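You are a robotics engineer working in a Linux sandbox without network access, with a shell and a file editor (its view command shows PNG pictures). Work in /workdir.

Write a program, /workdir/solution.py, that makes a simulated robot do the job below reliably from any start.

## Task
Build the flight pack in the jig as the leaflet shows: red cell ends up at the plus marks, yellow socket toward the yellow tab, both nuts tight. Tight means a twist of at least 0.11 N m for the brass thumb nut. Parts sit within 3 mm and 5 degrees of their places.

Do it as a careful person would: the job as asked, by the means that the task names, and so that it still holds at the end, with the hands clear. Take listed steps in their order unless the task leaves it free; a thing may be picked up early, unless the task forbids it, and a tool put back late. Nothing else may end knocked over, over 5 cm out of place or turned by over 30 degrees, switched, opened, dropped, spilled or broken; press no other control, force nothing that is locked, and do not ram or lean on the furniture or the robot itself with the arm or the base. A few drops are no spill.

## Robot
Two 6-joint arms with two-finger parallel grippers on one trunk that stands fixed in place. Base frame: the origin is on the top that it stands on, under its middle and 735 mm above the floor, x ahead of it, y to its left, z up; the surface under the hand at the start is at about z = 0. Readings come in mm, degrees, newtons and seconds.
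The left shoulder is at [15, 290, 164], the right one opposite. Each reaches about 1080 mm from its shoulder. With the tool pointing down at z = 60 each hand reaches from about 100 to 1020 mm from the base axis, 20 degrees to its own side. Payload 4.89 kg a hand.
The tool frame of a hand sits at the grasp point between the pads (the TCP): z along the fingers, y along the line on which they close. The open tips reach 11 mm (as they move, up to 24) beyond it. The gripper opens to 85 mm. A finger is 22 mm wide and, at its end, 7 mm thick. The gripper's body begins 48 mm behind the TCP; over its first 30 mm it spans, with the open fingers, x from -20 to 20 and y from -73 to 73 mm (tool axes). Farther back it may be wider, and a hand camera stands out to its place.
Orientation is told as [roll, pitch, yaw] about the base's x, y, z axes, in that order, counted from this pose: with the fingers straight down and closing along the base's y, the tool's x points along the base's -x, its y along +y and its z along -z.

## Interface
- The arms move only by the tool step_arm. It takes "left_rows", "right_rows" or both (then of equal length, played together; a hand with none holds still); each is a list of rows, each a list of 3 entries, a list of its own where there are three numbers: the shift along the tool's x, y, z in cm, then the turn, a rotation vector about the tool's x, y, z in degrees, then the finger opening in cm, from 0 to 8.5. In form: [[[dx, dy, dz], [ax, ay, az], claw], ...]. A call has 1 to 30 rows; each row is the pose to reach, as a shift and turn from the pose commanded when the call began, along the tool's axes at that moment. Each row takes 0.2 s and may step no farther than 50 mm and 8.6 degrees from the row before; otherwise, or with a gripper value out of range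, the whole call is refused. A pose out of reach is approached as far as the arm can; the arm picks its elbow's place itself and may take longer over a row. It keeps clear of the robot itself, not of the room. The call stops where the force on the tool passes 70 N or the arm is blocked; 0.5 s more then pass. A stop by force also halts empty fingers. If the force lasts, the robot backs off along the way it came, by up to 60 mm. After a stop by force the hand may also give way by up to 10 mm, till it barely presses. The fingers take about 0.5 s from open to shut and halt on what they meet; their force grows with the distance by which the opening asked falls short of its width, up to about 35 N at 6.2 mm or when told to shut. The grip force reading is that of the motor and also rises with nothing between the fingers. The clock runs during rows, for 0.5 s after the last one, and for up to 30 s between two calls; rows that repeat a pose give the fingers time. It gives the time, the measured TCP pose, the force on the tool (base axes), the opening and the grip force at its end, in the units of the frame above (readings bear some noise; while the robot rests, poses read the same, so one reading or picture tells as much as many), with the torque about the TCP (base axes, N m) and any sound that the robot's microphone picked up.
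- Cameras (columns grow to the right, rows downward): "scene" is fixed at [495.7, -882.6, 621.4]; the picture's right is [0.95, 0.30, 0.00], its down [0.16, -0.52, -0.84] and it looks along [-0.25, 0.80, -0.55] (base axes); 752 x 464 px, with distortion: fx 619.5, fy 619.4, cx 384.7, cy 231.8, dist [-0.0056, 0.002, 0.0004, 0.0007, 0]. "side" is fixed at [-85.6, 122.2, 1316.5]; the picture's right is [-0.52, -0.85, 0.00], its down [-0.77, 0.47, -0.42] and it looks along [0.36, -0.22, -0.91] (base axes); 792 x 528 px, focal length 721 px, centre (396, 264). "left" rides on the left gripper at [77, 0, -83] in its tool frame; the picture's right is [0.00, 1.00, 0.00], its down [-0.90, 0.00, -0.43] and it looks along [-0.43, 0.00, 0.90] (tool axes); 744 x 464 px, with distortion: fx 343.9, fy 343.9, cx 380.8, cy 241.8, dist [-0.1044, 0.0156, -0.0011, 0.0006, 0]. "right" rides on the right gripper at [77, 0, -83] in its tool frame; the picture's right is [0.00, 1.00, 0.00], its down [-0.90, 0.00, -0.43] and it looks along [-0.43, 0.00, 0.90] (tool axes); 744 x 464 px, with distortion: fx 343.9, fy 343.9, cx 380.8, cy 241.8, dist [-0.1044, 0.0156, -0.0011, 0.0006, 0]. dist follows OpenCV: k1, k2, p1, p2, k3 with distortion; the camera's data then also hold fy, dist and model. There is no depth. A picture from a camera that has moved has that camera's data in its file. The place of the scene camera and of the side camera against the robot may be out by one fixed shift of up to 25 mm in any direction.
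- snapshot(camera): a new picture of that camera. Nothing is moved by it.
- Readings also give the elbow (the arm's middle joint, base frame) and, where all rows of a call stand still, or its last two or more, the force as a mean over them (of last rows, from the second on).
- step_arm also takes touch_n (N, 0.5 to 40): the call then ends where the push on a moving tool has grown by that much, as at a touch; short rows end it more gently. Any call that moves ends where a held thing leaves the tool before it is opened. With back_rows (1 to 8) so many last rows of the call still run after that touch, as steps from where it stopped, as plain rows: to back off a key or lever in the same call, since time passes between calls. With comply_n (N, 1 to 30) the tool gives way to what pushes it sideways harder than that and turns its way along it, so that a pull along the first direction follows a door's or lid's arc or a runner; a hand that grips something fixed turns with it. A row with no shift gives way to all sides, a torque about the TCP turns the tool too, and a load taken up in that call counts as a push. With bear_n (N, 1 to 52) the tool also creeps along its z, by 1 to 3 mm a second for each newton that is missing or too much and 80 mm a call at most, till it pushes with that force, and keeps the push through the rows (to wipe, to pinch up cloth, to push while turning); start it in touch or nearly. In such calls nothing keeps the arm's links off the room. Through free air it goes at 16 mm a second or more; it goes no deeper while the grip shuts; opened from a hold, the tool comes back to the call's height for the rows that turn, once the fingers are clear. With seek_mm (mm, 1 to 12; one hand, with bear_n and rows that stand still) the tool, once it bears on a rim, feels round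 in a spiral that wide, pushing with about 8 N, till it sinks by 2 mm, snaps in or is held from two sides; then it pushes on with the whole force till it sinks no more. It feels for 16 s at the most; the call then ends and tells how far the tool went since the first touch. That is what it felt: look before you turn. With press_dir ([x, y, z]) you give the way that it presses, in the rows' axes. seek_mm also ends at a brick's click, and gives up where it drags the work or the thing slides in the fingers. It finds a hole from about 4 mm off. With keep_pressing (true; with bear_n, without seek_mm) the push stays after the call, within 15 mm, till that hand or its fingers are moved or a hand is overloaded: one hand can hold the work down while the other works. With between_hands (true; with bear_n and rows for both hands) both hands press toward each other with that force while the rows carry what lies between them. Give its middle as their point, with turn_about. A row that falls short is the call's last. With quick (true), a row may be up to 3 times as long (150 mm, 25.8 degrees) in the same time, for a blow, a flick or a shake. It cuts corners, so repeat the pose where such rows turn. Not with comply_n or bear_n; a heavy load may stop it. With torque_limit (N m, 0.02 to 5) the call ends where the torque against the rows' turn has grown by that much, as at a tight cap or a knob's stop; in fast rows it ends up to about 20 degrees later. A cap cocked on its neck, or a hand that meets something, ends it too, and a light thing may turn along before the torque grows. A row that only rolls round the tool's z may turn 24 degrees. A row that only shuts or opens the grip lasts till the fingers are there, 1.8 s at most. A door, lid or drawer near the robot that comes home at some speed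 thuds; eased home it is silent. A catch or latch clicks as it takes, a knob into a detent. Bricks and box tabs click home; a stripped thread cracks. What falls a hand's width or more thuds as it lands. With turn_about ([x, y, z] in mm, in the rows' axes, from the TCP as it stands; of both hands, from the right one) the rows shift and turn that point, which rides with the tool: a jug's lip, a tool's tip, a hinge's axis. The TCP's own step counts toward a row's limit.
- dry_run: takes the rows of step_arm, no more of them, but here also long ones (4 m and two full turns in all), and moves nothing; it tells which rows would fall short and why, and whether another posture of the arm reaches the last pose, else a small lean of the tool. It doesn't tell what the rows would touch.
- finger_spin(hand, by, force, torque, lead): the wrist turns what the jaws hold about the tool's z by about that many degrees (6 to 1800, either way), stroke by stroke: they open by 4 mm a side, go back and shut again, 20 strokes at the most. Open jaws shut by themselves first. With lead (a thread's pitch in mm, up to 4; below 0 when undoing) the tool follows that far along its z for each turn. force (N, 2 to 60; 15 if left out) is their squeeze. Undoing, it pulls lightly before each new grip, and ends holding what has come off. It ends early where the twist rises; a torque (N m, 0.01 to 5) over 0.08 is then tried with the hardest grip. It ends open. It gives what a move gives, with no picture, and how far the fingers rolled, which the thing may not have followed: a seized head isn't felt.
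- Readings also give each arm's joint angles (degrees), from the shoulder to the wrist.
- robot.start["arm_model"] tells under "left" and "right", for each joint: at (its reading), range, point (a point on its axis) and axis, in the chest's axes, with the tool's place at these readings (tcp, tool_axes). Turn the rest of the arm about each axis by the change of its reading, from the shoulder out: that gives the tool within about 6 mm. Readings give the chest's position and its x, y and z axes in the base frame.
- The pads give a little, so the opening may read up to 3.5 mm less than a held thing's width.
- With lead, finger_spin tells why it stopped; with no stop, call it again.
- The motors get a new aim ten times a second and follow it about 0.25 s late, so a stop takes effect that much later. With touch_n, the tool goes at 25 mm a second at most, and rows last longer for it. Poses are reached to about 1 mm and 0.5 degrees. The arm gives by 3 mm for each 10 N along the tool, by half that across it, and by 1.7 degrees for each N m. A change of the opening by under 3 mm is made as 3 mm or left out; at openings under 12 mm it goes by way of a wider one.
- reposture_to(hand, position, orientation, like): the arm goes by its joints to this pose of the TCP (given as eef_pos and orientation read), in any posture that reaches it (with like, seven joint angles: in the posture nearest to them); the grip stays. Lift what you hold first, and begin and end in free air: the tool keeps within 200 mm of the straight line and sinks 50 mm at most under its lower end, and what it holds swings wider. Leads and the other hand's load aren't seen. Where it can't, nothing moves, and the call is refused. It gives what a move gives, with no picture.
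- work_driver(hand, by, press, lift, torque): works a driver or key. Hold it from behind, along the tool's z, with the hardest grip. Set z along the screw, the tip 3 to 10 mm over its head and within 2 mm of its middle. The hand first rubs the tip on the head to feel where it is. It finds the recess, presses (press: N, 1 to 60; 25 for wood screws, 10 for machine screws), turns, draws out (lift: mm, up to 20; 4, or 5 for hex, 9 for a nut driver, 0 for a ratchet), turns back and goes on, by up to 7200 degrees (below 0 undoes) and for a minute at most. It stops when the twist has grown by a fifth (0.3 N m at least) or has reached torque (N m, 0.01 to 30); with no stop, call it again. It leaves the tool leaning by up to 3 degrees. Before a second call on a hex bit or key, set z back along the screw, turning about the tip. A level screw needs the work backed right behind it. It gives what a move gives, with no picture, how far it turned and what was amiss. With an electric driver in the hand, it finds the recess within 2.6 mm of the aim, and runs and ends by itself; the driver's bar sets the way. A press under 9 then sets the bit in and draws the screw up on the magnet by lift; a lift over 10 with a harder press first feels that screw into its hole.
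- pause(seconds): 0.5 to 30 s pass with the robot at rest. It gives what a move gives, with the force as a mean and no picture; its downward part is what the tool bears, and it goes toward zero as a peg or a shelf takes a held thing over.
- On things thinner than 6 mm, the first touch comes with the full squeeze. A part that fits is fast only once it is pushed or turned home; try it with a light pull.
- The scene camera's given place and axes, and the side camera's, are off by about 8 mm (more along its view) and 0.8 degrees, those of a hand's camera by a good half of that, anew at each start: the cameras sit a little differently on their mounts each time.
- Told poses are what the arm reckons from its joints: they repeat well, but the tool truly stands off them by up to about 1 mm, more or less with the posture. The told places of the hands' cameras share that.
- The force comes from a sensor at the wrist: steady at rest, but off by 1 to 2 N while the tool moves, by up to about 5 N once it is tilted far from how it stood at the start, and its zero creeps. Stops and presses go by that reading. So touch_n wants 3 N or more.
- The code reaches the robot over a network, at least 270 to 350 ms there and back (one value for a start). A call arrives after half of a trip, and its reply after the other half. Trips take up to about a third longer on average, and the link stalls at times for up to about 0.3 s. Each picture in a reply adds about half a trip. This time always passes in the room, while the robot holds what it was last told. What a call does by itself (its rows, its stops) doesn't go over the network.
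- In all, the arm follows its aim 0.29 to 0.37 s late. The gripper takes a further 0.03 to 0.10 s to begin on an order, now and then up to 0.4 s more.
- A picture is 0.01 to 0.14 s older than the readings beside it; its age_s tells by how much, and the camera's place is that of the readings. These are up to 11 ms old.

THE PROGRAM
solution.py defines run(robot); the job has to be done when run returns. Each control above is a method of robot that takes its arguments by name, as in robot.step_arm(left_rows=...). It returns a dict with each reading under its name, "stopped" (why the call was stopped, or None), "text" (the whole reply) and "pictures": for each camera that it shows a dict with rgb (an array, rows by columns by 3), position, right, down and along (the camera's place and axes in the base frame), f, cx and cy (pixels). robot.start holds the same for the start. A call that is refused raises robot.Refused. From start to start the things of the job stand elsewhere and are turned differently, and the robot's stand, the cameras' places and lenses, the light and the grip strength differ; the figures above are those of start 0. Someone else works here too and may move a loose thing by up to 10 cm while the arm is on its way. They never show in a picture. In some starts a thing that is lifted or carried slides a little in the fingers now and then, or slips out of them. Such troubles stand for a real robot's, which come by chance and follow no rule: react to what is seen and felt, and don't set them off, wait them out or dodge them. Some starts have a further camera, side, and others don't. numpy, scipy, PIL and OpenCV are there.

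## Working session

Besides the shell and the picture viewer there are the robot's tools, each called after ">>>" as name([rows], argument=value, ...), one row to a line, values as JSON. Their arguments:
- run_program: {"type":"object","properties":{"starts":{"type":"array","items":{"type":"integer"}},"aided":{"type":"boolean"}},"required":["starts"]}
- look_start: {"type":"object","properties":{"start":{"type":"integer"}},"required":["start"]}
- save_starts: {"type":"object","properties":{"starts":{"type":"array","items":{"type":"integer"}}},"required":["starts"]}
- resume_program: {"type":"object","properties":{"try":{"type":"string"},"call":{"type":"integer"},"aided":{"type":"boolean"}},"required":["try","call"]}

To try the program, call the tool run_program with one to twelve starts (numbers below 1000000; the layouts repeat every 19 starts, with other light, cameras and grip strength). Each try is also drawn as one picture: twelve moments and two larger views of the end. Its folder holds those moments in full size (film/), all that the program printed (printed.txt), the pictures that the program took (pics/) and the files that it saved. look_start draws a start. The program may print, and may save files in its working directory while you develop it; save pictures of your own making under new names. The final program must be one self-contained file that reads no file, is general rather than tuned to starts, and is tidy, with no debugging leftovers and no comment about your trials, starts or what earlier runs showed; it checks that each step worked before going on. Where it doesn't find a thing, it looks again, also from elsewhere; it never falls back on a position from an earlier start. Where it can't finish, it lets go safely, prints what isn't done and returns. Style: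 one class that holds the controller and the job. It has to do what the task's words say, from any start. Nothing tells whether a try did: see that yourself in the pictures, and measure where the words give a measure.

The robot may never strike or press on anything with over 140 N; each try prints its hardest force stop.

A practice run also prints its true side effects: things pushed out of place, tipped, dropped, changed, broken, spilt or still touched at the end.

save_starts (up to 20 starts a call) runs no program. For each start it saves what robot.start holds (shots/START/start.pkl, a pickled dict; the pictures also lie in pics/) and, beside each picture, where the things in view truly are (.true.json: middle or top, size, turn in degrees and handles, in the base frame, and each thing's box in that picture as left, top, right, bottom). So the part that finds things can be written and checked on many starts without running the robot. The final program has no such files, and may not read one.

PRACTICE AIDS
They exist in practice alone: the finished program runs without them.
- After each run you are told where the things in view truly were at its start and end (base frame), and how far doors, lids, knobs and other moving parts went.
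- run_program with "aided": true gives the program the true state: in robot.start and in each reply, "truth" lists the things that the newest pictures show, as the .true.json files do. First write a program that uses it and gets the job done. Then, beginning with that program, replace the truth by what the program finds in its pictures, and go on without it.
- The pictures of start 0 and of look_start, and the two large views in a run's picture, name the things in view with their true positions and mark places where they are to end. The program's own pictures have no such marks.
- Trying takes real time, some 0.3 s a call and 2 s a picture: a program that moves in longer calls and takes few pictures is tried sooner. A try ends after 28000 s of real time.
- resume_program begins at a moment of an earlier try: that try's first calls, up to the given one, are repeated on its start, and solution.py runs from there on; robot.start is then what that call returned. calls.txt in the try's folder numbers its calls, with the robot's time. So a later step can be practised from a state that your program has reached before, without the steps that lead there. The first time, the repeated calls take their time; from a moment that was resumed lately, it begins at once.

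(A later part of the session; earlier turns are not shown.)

View /workdir/v/m_side_0.png

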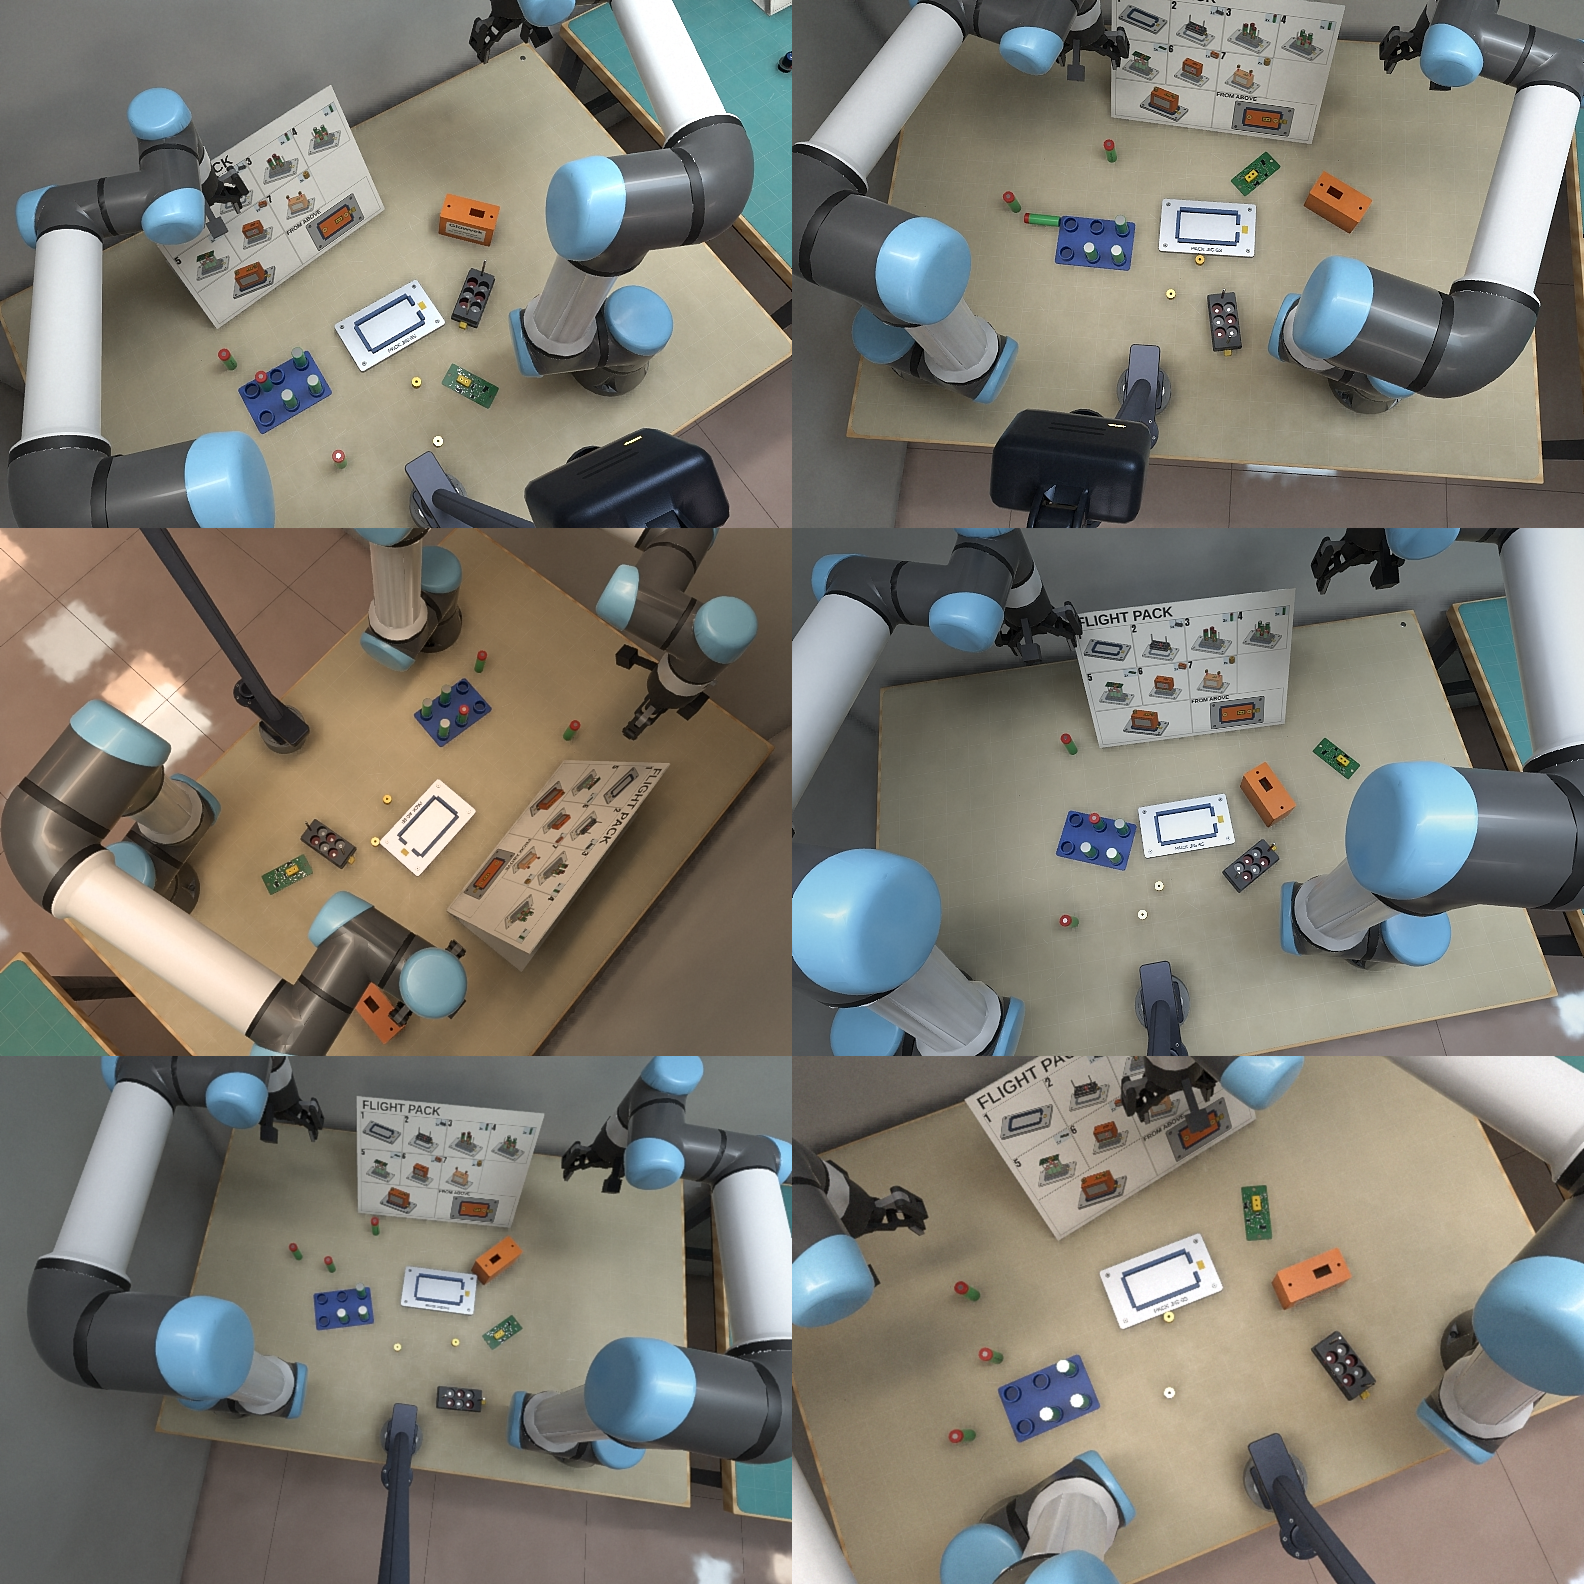

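View /workdir/v/m_scene_0.png

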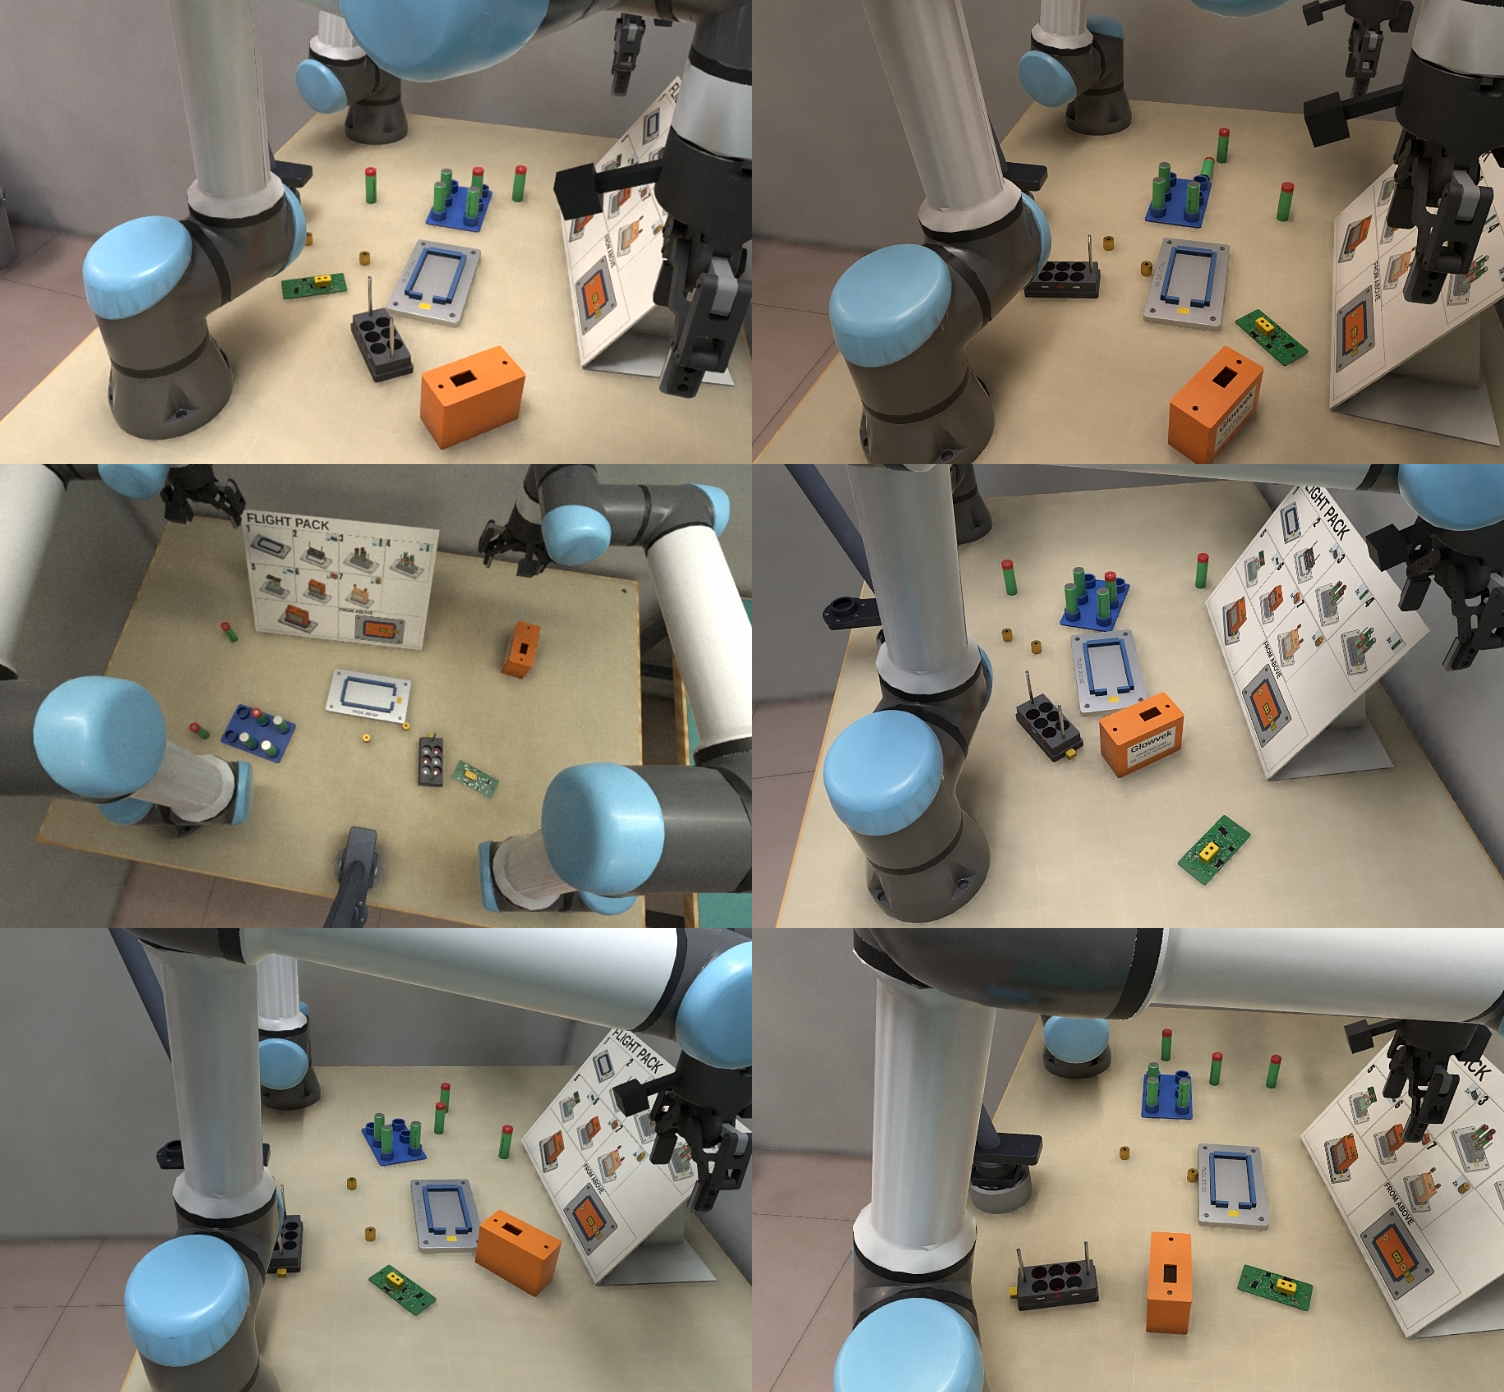

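```bash
cd /workdir; mkdir -p dev; cat > dev/base.py <<'EOF'
import numpy as np, cv2, pickle, time
from scipy.spatial.transform import Rotation as Rot
R0=np.diag([-1.,1.,-1.])
def rz(d): return Rot.from_euler('z',d,degrees=True).as_matrix()
def ry(d): return Rot.from_euler('y',d,degrees=True).as_matrix()
def rx(d): return Rot.from_euler('x',d,degrees=True).as_matrix()
class B:
    def __init__(s,robot):
        s.r=robot; s.last=robot.start; s.claw={h:min(8.5,robot.start[h+'_opening']/10) for h in('left','right')}; s.n=0
    def pose(s,h):
        return np.array(s.last[h+'_eef_pos'],float), Rot.from_euler('xyz',s.last[h+'_orientation'],degrees=True).as_matrix()@R0
    def step(s,**k):
        s.last=s.r.step_arm(**k); 
        if s.last['stopped']: print('STOP',s.last['stopped'])
        return s.last
    def move(s,h,p,R=None,claw=None,v=40,w=8,**k):
        if claw is not None: s.claw[h]=claw
        for it in range(4):
            p0,Ra=s.pose(h)
            if R is None: R=Ra
            d=Ra.T@(np.array(p,float)-p0); rv=Rot.from_matrix(Ra.T@R).as_rotvec(degrees=True)
            n=max(1,int(np.ceil(max(np.linalg.norm(d)/v,np.linalg.norm(rv)/w))))
            rows=[[list(d*i/n/10),list(rv*i/n),s.claw[h]] for i in range(1,n+1)]
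            s.step(**{h+'_rows':rows[:30]},**k)
            if n<=30 or s.last['stopped']: break
        return s.last
    def grip(s,h,c):
        s.claw[h]=c
        return s.step(**{h+'_rows':[[[0,0,0],[0,0,0],c]]})
    def snap(s,h,name=None):
        r=s.r.snapshot(camera=h); p=r['pictures'][h]
        if name: pickle.dump((p,r.get('truth')),open(name+'.pkl','wb'))
        return p
    def camat(s,h,target,dist,R):
        al=R@np.array([-0.43,0,0.903]); c=np.array(target)-al*dist
        return s.move(h,c-R@np.array([77,0,-83.]),R)
EOF
cat dev/base.py > solution.py; cat >> solution.py <<'EOF'
def run(robot):
    b=B(robot)
    print(robot.start.keys()); print(robot.start['truth'])
    t0=time.time()
    b.move('left',[400,107,330],R0)
    print(b.last['text'], b.last.keys(), b.last['pictures'].keys(), time.time()-t0)
    R=rz(8)@ry(-25)@R0
    c=np.array([623,-3,133.]); u=rz(8)@np.array([0,1,0.]); up=rz(8)@np.array([.55,0,.83])
    b.camat('left',c,330,R); b.snap('left'); print(b.last['text'],time.time()-t0)
    for a,v in [(130,50),(0,50),(-120,50),(-120,-30),(0,-30),(130,-30)]:
        b.camat('left',c+u*a+up*v,215,R); b.snap('left'); print(b.pose('left')[0],time.time()-t0)
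    b.move('left',[350,107,330],R0)
    b.move('left',[330,-70,120],R0); b.snap('left')
    b.move('left',[300,135,150],R0); b.snap('left')
    b.move('left',[300,135,300],R0); b.snap('left')
    b.move('right',[300,-300,300],R0); b.snap('right')
    b.move('right',[300,-265,130],R0); b.snap('right')
    b.move('right',[300,-265,130],rz(37)@R0); b.snap('right')
    b.move('right',[288,-265,130],rz(-53)@R0); b.snap('right')
    b.move('right',[431,-348,130],rz(-47)@R0); b.snap('right')
    b.move('right',[204,-83,200],rz(0)@R0); b.snap('right')
    b.move('right',[204,-83,40],rz(0)@R0); b.snap('right')
    b.move('right',[204,-83,120],rz(0)@R0)
    b.move('right',[170,-150,120],rz(-61)@R0)
    b.move('right',[149,-167,50],rz(-61)@R0); b.snap('right')
    print(b.last['text'])
    b.move('right',[300,-200,200],R0)
    print(time.time()-t0)
EOF
```

```text
(no output)
```

>>> run_program(starts=[0], aided=true)

```text
start 0: the program ran to its end; ended at 59 s after 41 calls; force stops 0; side effects: none; picture: runs/002_start0/film.png
truly, at the start (base frame, mm): black cell carrier middle [288.0, -265.0, 49.0], turned 127.0 degrees; green contact board middle [149.0, -167.0, 8.0], turned 29.0 degrees; orange pack cover middle [431.0, -348.0, 38.0], turned -137.0 degrees; green lithium cell middle [151.0, 109.0, 35.0], turned 49.0 degrees; green lithium cell middle [290.0, 135.0, 40.0], turned -40.0 degrees; green lithium cell middle [344.0, 160.0, 40.0], turned 89.0 degrees; green lithium cell middle [290.0, 83.0, 40.0], turned 60.0 degrees; green lithium cell middle [419.0, 198.0, 35.0], turned -68.0 degrees; green lithium cell middle [350.0, 83.0, 40.0], turned 160.0 degrees; brass thumb nut middle [91.0, -58.0, 9.0], turned -19.0 degrees; brass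 thumb nut middle [204.0, -83.0, 9.0], turned 125.0 degrees; leaflet middle [623.0, -3.0, 133.0], turned -82.0 degrees; blue cell stand middle [320.0, 135.0, 12.0], turned -90.0 degrees
truly, at the end (base frame, mm): black cell carrier middle [288.0, -265.0, 49.0], turned 127.0 degrees; green contact board middle [149.0, -167.0, 8.0], turned 29.0 degrees; orange pack cover middle [431.0, -348.0, 38.0], turned -137.0 degrees; green lithium cell middle [151.0, 109.0, 35.0], turned 49.0 degrees; green lithium cell middle [290.0, 135.0, 40.0], turned -40.0 degrees; green lithium cell middle [344.0, 160.0, 40.0], turned 89.0 degrees; green lithium cell middle [290.0, 83.0, 40.0], turned 60.0 degrees; green lithium cell middle [419.0, 198.0, 35.0], turned -68.0 degrees; green lithium cell middle [350.0, 83.0, 40.0], turned 160.0 degrees; brass thumb nut middle [91.0, -58.0, 9.0], turned -19.0 degrees; brass thumb nut middle [204.0, -83.0, 9.0], turned 125.0 degrees; blue cell stand middle [320.0, 135.0, 12.0], turned -90.0 degrees; leaflet middle [623.0, -3.0, 133.0], turned -82.0 degrees
right_joint angles: [-23.3, 2.6, 0.0, 92.1, 94.7, 90.0, -23.2]
right_elbow: [80.9, -421.1, 589.0]
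left joints allow a turn about the tool's z of: [200.0, -150.0]
chest position: [0.1, -0.0, 164.0]
chest axes: [[1.0, 0.0001, 0.0], [-0.0001, 1.0, 0.0], [0.0, 0.0, 1.0]] dict_keys(['stopped', 'text', 'time', 'left_eef_pos', 'left_orientation', 'left_ft_force', 'left_ft_torque', 'left_opening', 'left_finger_force', 'left_joint angles', 'left_elbow', 'right_eef_pos', 'right_orientation', 'right_ft_force', 'right_ft_torque', 'right_opening', 'right_finger_force', 'right_joint angles', 'right_elbow', "left joints allow a turn about the tool's z of", 'chest position', 'chest axes', 'truth', 'pictures']) dict_keys([]) 0.4351685047149658
time: 3.7
left_eef_pos: [474.9, -23.6, 300.3]
left_orientation: [0.1, -24.8, 8.0]
left_ft_force: [-1.0, 1.2, 1.0]
left_ft_torque: [-0.16, -0.04, -0.05]
left_opening: 85.2
left_finger_force: 0.0
left_joint angles: [41.6, 8.5, 0.0, 95.2, 120.2, 108.7, 46.9]
left_elbow: [101.9, 372.9, 583.8]
right_eef_pos: [581.5, -498.4, 313.6]
right_orientation: [0.0, 0.0, -0.1]
right_ft_force: [-0.1, 0.1, -0.1]
right_ft_torque: [-0.01, -0.01, 0.0]
right_opening: 85.2
right_finger_force: 0.2
right_joint angles: [-23.3, 2.6, 0.0, 92.2, 94.8, 90.0, -23.2]
right_elbow: [80.9, -421.1, 589.0]
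left joints allow a turn about the tool's z of: [220.0, -120.0]
chest position: [0.1, -0.0, 164.0]
chest axes: [[1.0, -0.0001, 0.0], [0.0001, 1.0, 0.0], [0.0, 0.0, 1.0]] 1.5193967819213867
[571.8 121.5 269.2] 2.7304797172546387
[590.4  -7.8 268.6] 3.7605197429656982
[ 605.8 -126.5  269.3] 4.733877897262573
[ 564.1 -133.3  201.7] 5.670424699783325
[546.  -13.4 201.8] 6.646777391433716
[527.8 115.2 203.4] 7.779420852661133
time: 55.9
left_eef_pos: [300.5, 134.6, 300.1]
left_orientation: [0.1, 0.1, -0.1]
left_ft_force: [0.4, 0.0, -0.5]
left_ft_torque: [0.02, 0.05, -0.01]
left_opening: 85.2
left_finger_force: 0.1
left_joint angles: [28.8, -19.6, 0.0, 112.8, 93.0, 90.1, 28.8]
left_elbow: [-68.0, 483.1, 563.9]
right_eef_pos: [148.1, -167.0, 50.4]
right_orientation: [-0.3, 0.3, -61.0]
right_ft_force: [0.1, 0.3, 0.1]
right_ft_torque: [-0.04, 0.03, 0.01]
right_opening: 85.2
right_finger_force: 0.2
right_joint angles: [40.5, -21.5, 0.0, 154.3, 132.6, 89.7, 101.5]
right_elbow: [-62.9, -516.0, 560.0]
right joints allow a turn about the tool's z of: [70.0, -270.0]
chest position: [0.1, -0.0, 164.0]
chest axes: [[1.0, 0.0, 0.0], [0.0, 1.0, 0.0], [0.0, 0.0, 1.0]]
25.452856302261353
```

```bash
cd /workdir; ls runs/002_start0 runs/002_start0/pics runs/002_start0/film; head -20 runs/002_start0/calls.txt | cut -c1-200; head -c 600 runs/002_start0/printed.txt; cat runs/002_start0/pics/*left.json | head -c 1200
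```

```text
runs/002_start0:
calls.txt
film
film.png
pics
printed.txt
solution.py

runs/002_start0/film:
00_0s.png
01_6s.png
02_11s.png
03_18s.png
04_23s.png
05_28s.png
06_28s.png
07_34s.png
08_41s.png
09_47s.png
10_54s.png
11_59s.png

runs/002_start0/pics:
000_left.json
000_left.png
000_right.json
000_right.png
000_scene.json
000_scene.png
000_side.json
000_side.png
003_left.json
003_left.png
006_left.json
006_left.png
008_left.json
008_left.png
010_left.json
010_left.png
013_left.json
013_left.png
015_left.json
015_left.png
018_left.json
018_left.png
022_left.json
022_left.png
024_left.json
024_left.png
027_left.json
027_left.png
029_right.json
029_right.png
032_right.json
032_right.png
034_right.json
034_right.png
037_right.json
037_right.png
039_right.json
039_right.png
042_right.json
042_right.png
044_right.json
044_right.png
049_right.json
049_right.png
1 1.8 s step_arm
2 3.7 s step_arm
3 4.0 s snapshot
4 6.3 s step_arm
5 6.6 s snapshot
6 8.7 s step_arm
7 9.0 s snapshot
8 10.9 s step_arm
9 11.3 s snapshot
10 12.9 s step_arm
11 13.3 s snapshot
12 15.3 s step_arm
13 15.7 s snapshot
14 17.7 s step_arm
15 18.0 s snapshot
16 20.7 s step_arm
17 23.1 s step_arm
18 23.4 s snapshot
19 25.9 s step_arm
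20 26.3 s snapshot
dict_keys(['stopped', 'text', 'time', 'left_eef_pos', 'left_orientation', 'left_ft_force', 'left_ft_torque', 'left_opening', 'left_finger_force', 'left_joint angles', 'left_elbow', 'right_eef_pos', 'right_orientation', 'right_ft_force', 'right_ft_torque', 'right_opening', 'right_finger_force', 'right_joint angles', 'right_elbow', 'chest position', 'chest axes', 'truth', 'pictures', 'arm_model'])
[{'name': 'black cell carrier', 'centre': [288.0, -265.0, 49.0], 'size': [121.0, 55.0, 98.0], 'yaw': 127.0, 'tilt': 0, 'foot_top_z': [0.0, 98.0]}, {'name': 'green contact board', 'centre': [149.0, -167{"position": [472.3, 106.9, 370.4], "right": [0.0007, 1.0, 0.0002], "down": [0.9027, -0.0008, 0.4302], "along": [0.4302, -0.0001, -0.9027], "f": 343.9, "cx": 380.8, "cy": 241.8, "fy": 343.9, "dist": [-0.1044, 0.0156, -0.0011, 0.0006, 0], "model": "radial", "age_s": 0.047}{"position": [369.2, -39.1, 342.7], "right": [-0.1413, 0.99, 0.0003], "down": [0.6306, 0.0898, 0.7709], "along": [0.7631, 0.1091, -0.6369], "f": 343.9, "cx": 380.8, "cy": 241.8, "fy": 343.9, "dist": [-0.1044, 0.0156, -0.0011, 0.0006, 0], "model": "radial", "age_s": 0.041}{"position": [466.4, 106.4, 311.5], "right": [-0.141, 0.99, -0.0001], "down": [0.6306, 0.0899, 0.7709], "along": [0.7633, 0.1086, -0.6369], "f": 343.9, "cx": 380.8, "cy": 241.8, "fy": 343.9, "dist": [-0.1044, 0.0156, -0.0011, 0.0006, 0], "model": "radial", "age_s": 0.033}{"position": [484.9, -23.1, 310.8], "right": [-0.1414, 0.99, 0.0005], "down": [0.6308, 0.0896, 0.7708], "along": [0.763, 0.1093, -0.6371], "f": 343.9, "cx": 380.8, "cy": 241.8, "fy": 343.9, "dist": [-0.1044, 0.0156, -0.0011, 0.0006, 0], "model": "radial", "age_s": 0.055}{"position": [500.8, -142.1, 310.7], "right": [-0.1413, 0.99, 0.0005], "down": [0.6308, 0.0895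, 0.7708], "along":
```

View /workdir/runs/002_start0/film.png

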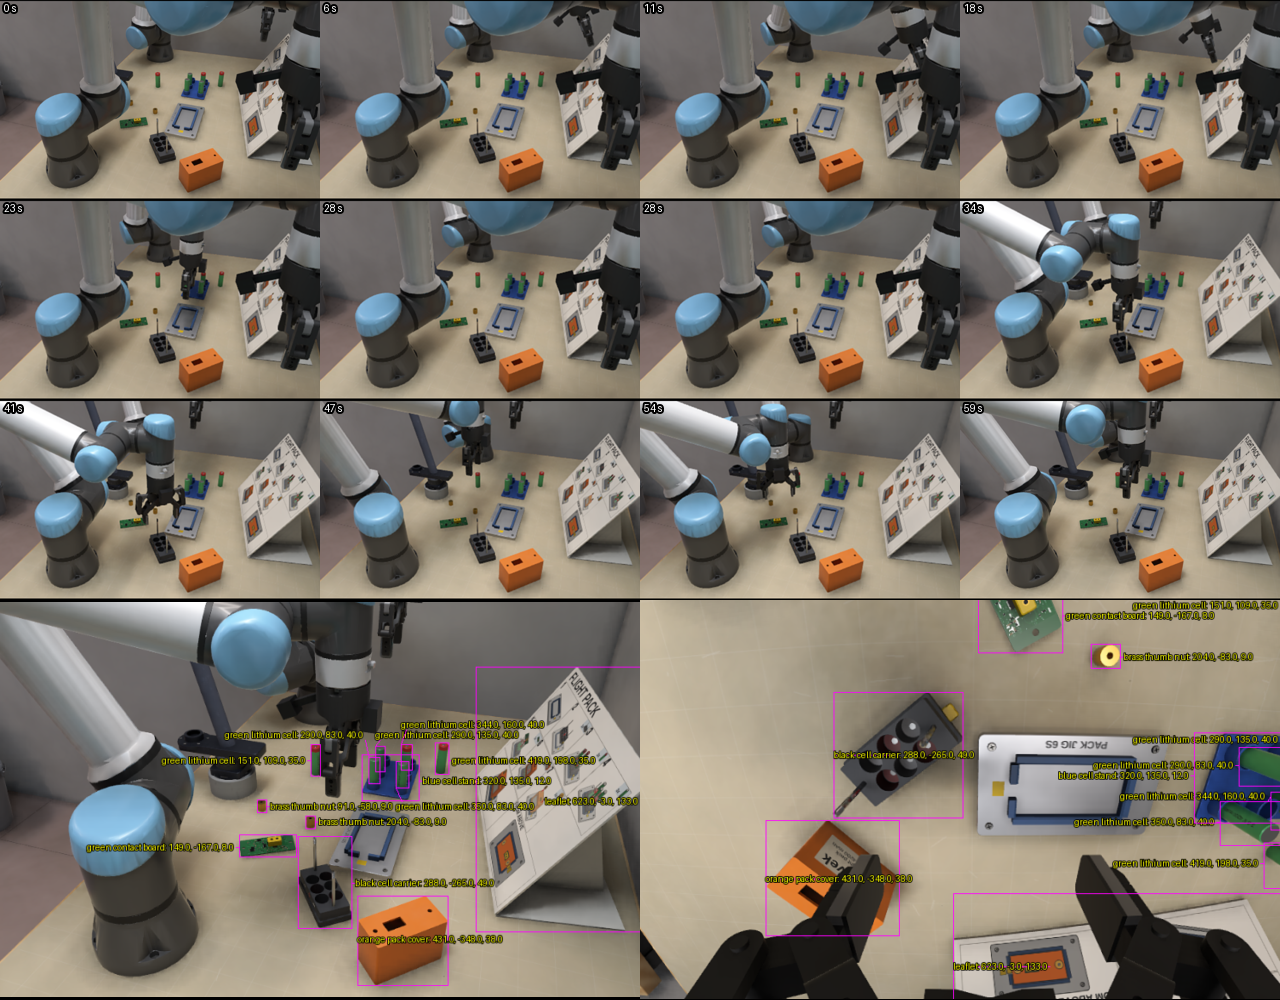

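```bash
cd /workdir; python3 -c "
from PIL import Image
P='runs/002_start0/pics/'
ims=[Image.open(P+f'{n:03d}_left.png').rotate(180).crop((130,100,620,464)).resize((784,582),Image.LANCZOS) for n in (6,8,10,18,15,13)]
M=Image.new('RGB',(784*2,582*3))
for i,im in enumerate([ims[k] for k in (0,3,1,4,2,5)]): M.paste(im,((i%2)*784,(i//2)*582))
M.save('v/a.png')
"
```

```text
(no output)
```

View /workdir/v/a.png

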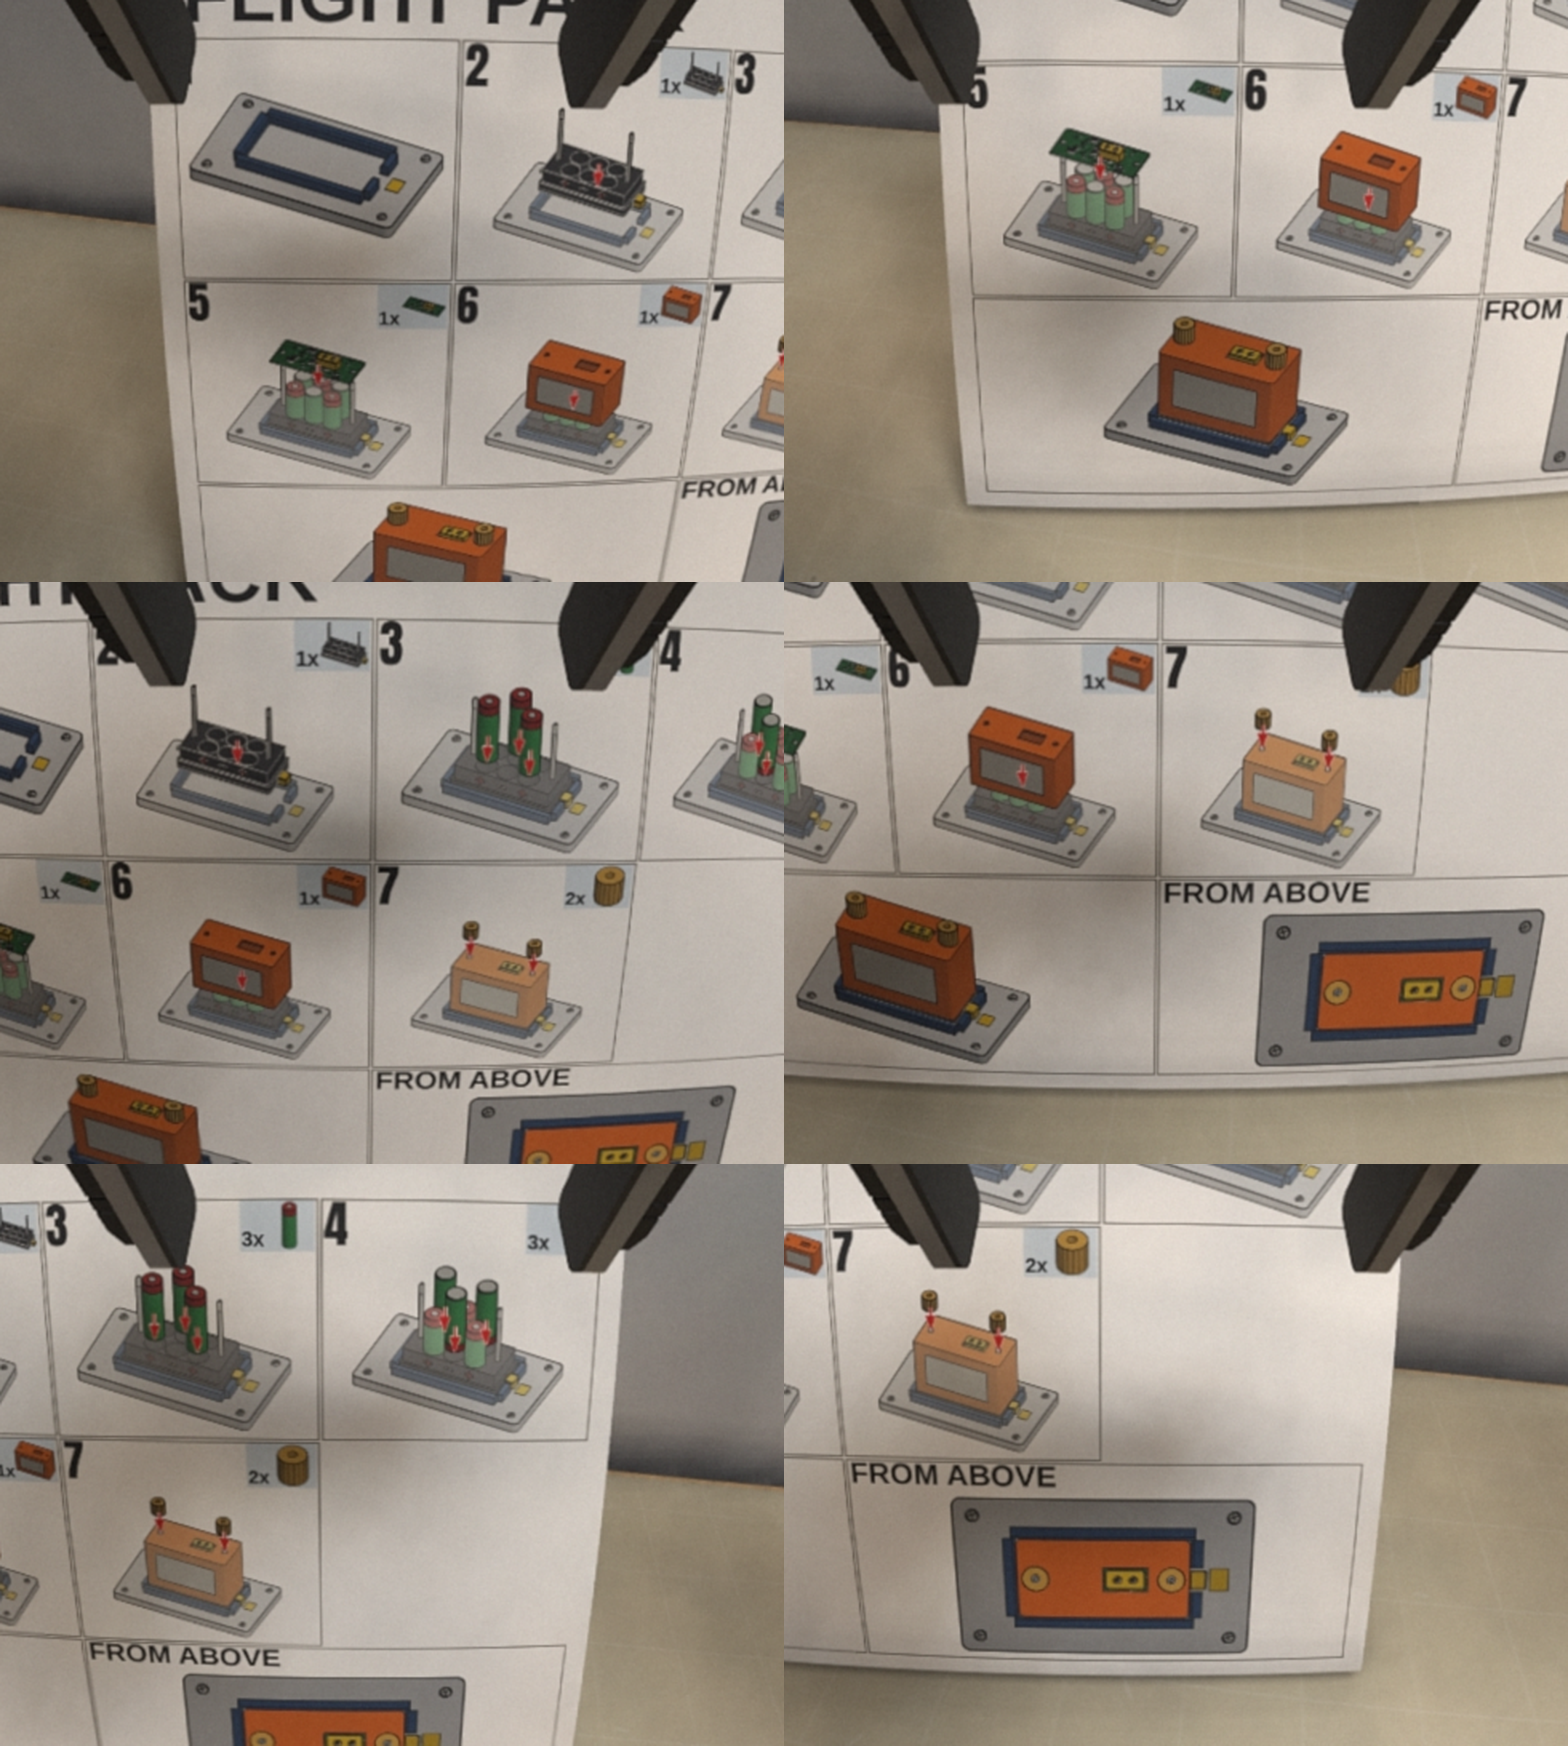

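```bash
cd /workdir; python3 -c "
from PIL import Image
P='runs/002_start0/pics/'
ims=[Image.open(P+n+'.png') for n in ('022_left','024_left','032_right','034_right','037_right','039_right','044_right','049_right')]
M=Image.new('RGB',(744*2,464*4))
for i,im in enumerate(ims): M.paste(im,((i%2)*744,(i//2)*464))
M.save('v/a.png')
"
```

```text
(no output)
```

View /workdir/v/a.png

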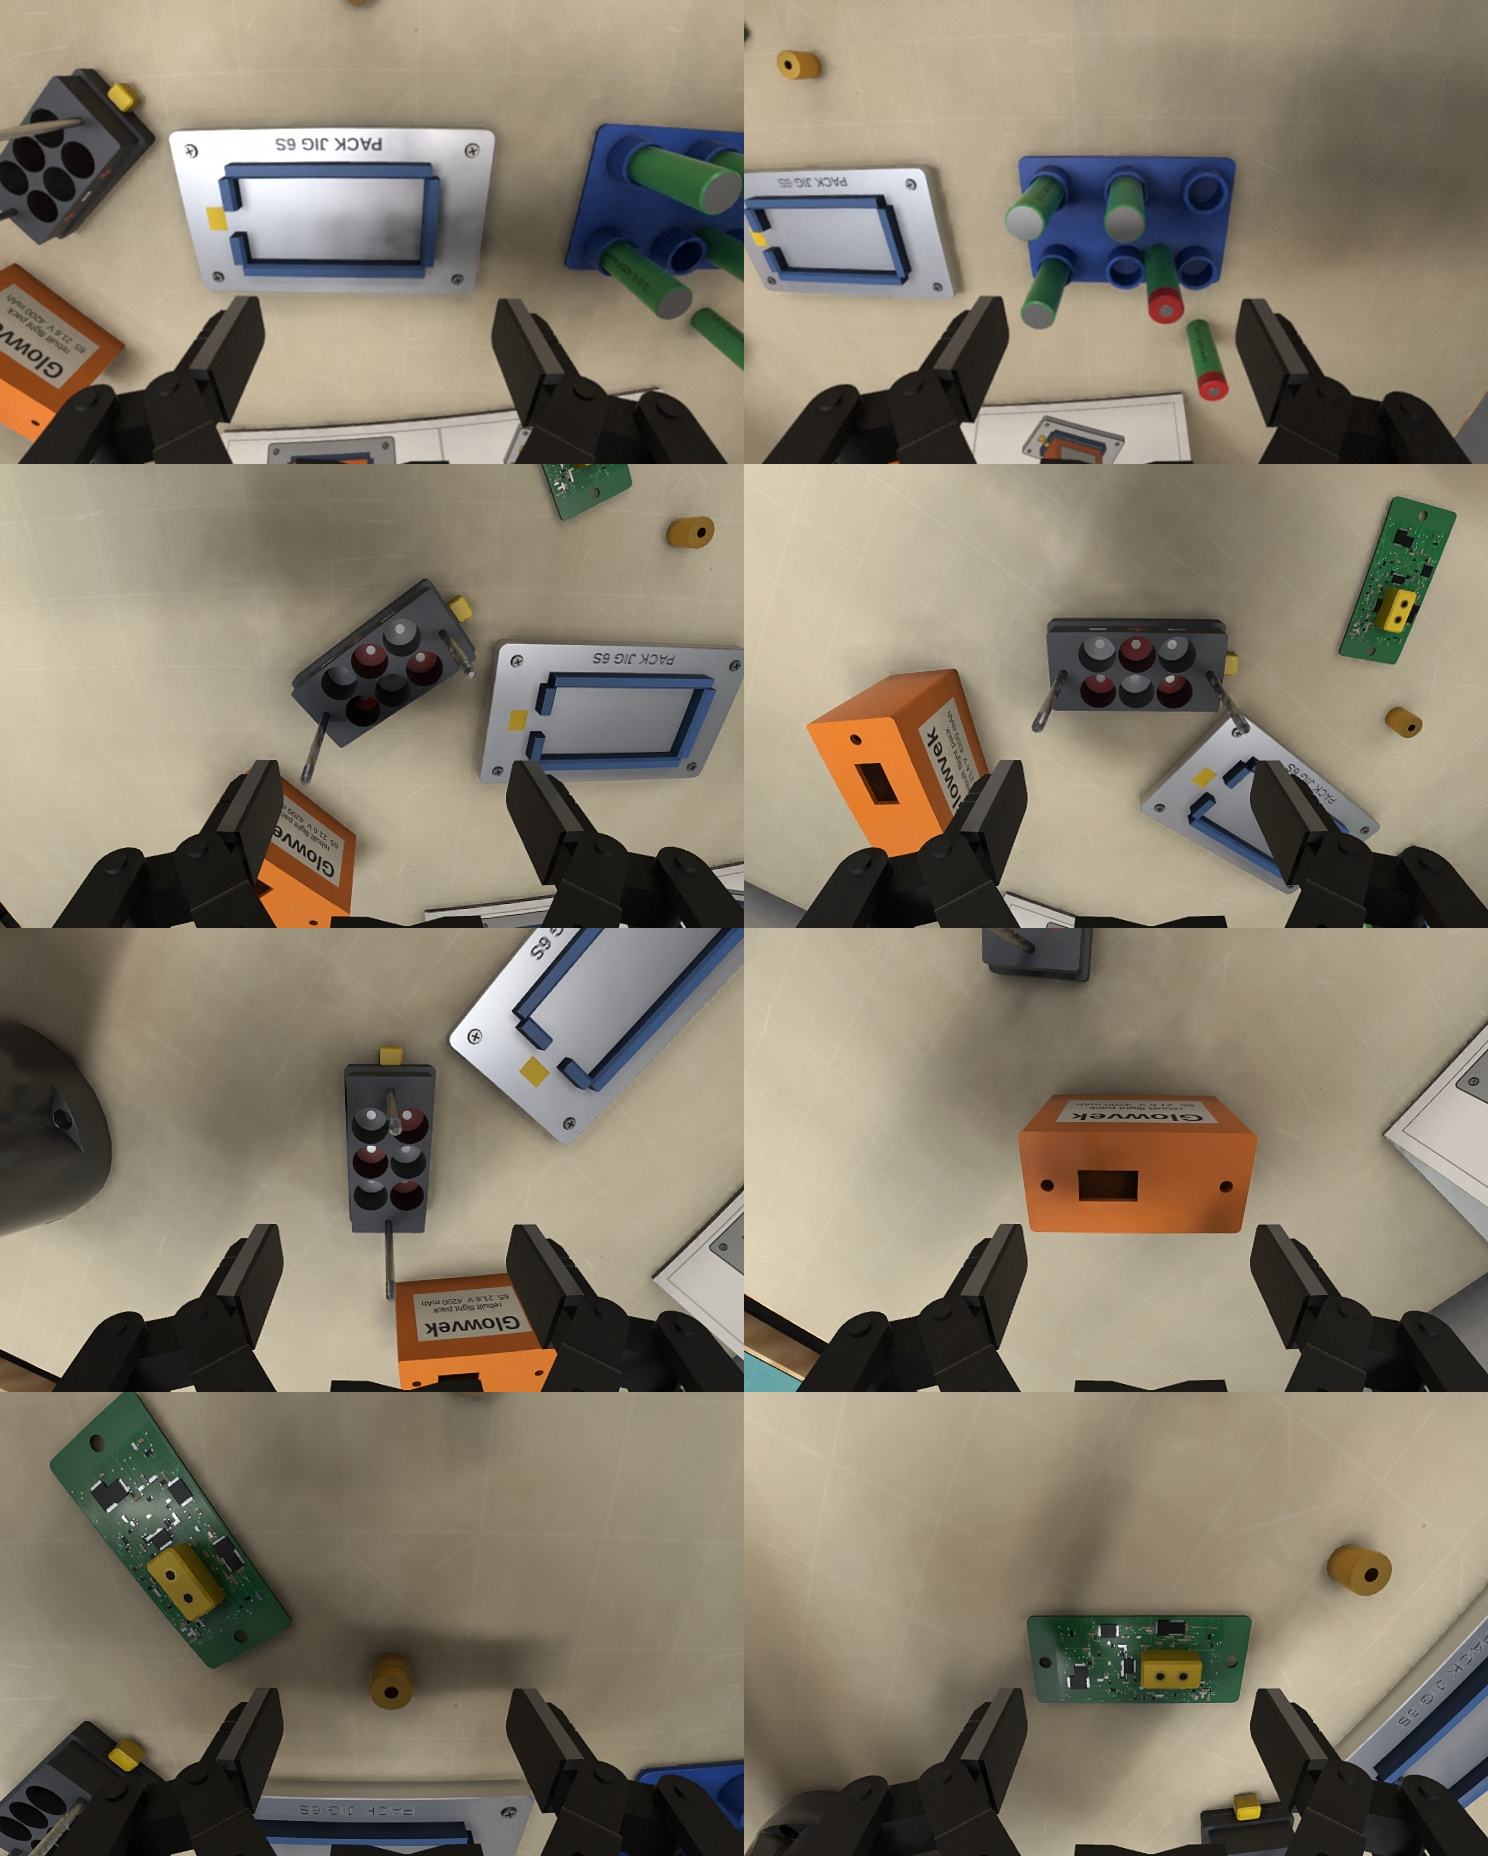

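```bash
cd /workdir; cat dev/base.py > solution.py; cat >> solution.py <<'EOF'
def run(robot):
    b=B(robot); log=[]
    def look(h,name,t,dist,yaw,pitch=0,roll=0,safe=None):
        R=rz(yaw)@ry(pitch)@rx(roll)@R0
        if safe:
            p,Ra=b.pose(h)
            if p[2]<safe: b.move(h,[p[0],p[1],safe],Ra)
            al=R@np.array([-0.43,0,0.903]); c=np.array(t)-al*dist-R@np.array([77,0,-83.])
            p,Ra=b.pose(h)
            y0=b.last[h+'_orientation'][2]
            if abs(y0-yaw)>150: b.move(h,p,rz((y0+yaw)/2)@R0)
            b.move(h,[c[0],c[1],max(safe,c[2])],R)
        b.camat(h,t,dist,R); b.camat(h,t,dist,R)
        p=b.snap(h); log.append((h,name,p,b.pose(h),b.last[h+'_joint angles'])); print(h,name,b.pose(h)[0],b.last[h+'_orientation'],b.last[h+'_joint angles'])
    b.move('left',[350,350,330],R0)
    b.move('right',[350,-300,330],R0)
    J=[352,-72,10]
    for d,y,p,r in [(330,0,25,0),(220,0,0,0),(200,0,25,0),(200,90,0,0),(200,45,10,0),(200,-45,10,0),(200,-90,0,0),(200,-90,25,0),(150,0,0,0),(170,0,-20,0)]:
        look('right','jig',J,d,y,p,r,safe=130)
    C=[288,-265,30]
    for d,y,p in [(190,37,25),(190,37,0),(200,-53,0),(190,-53,25),(200,-143,0),(170,37,-25),(160,-143,-25)]:
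        look('right','carrier',C,d,y,p,safe=150)
    C=[431,-348,50]
    for d,y,p in [(170,-47,25),(170,-47,0),(190,-137,0),(190,43,0),(180,-90,-15)]:
        look('right','cover',C,d,y,p,safe=150)
    C=[149,-167,5]
    for d,y,p in [(140,-61,0),(150,-151,0),(150,-61,25),(150,-100,-15)]:
        look('right','board',C,d,y,p,safe=150)
    C=[204,-83,9]
    for d,y,p in [(130,-90,0),(130,0,0),(130,0,20)]:
        look('right','nut',C,d,y,p,safe=150)
    b.move('right',[250,-100,200],R0)
    b.move('right',[350,-450,330],R0)
    for d,y,p,r in [(330,0,25,0),(220,0,0,0),(220,90,0,0),(220,-90,0,0),(200,45,10,0),(200,-45,10,0)]:
        look('left','jig',J,d,y,p,r,safe=130)
    for d,y,p in [(210,0,0),(210,90,0),(210,0,25),(210,-60,-10)]:
        look('left','stand',[320,135,20],d,y,p,safe=150)
    for d,y,p in [(150,0,0),(150,90,0),(150,150,0)]:
        look('left','cell',[151,109,50],d,y,p,safe=150)
    look('left','post',[50,0,50],300,150,0,safe=250)
    look('left','post',[50,0,50],300,90,0,safe=250)
    pickle.dump(log,open('views.pkl','wb'))
EOF
```

```text
(no output)
```

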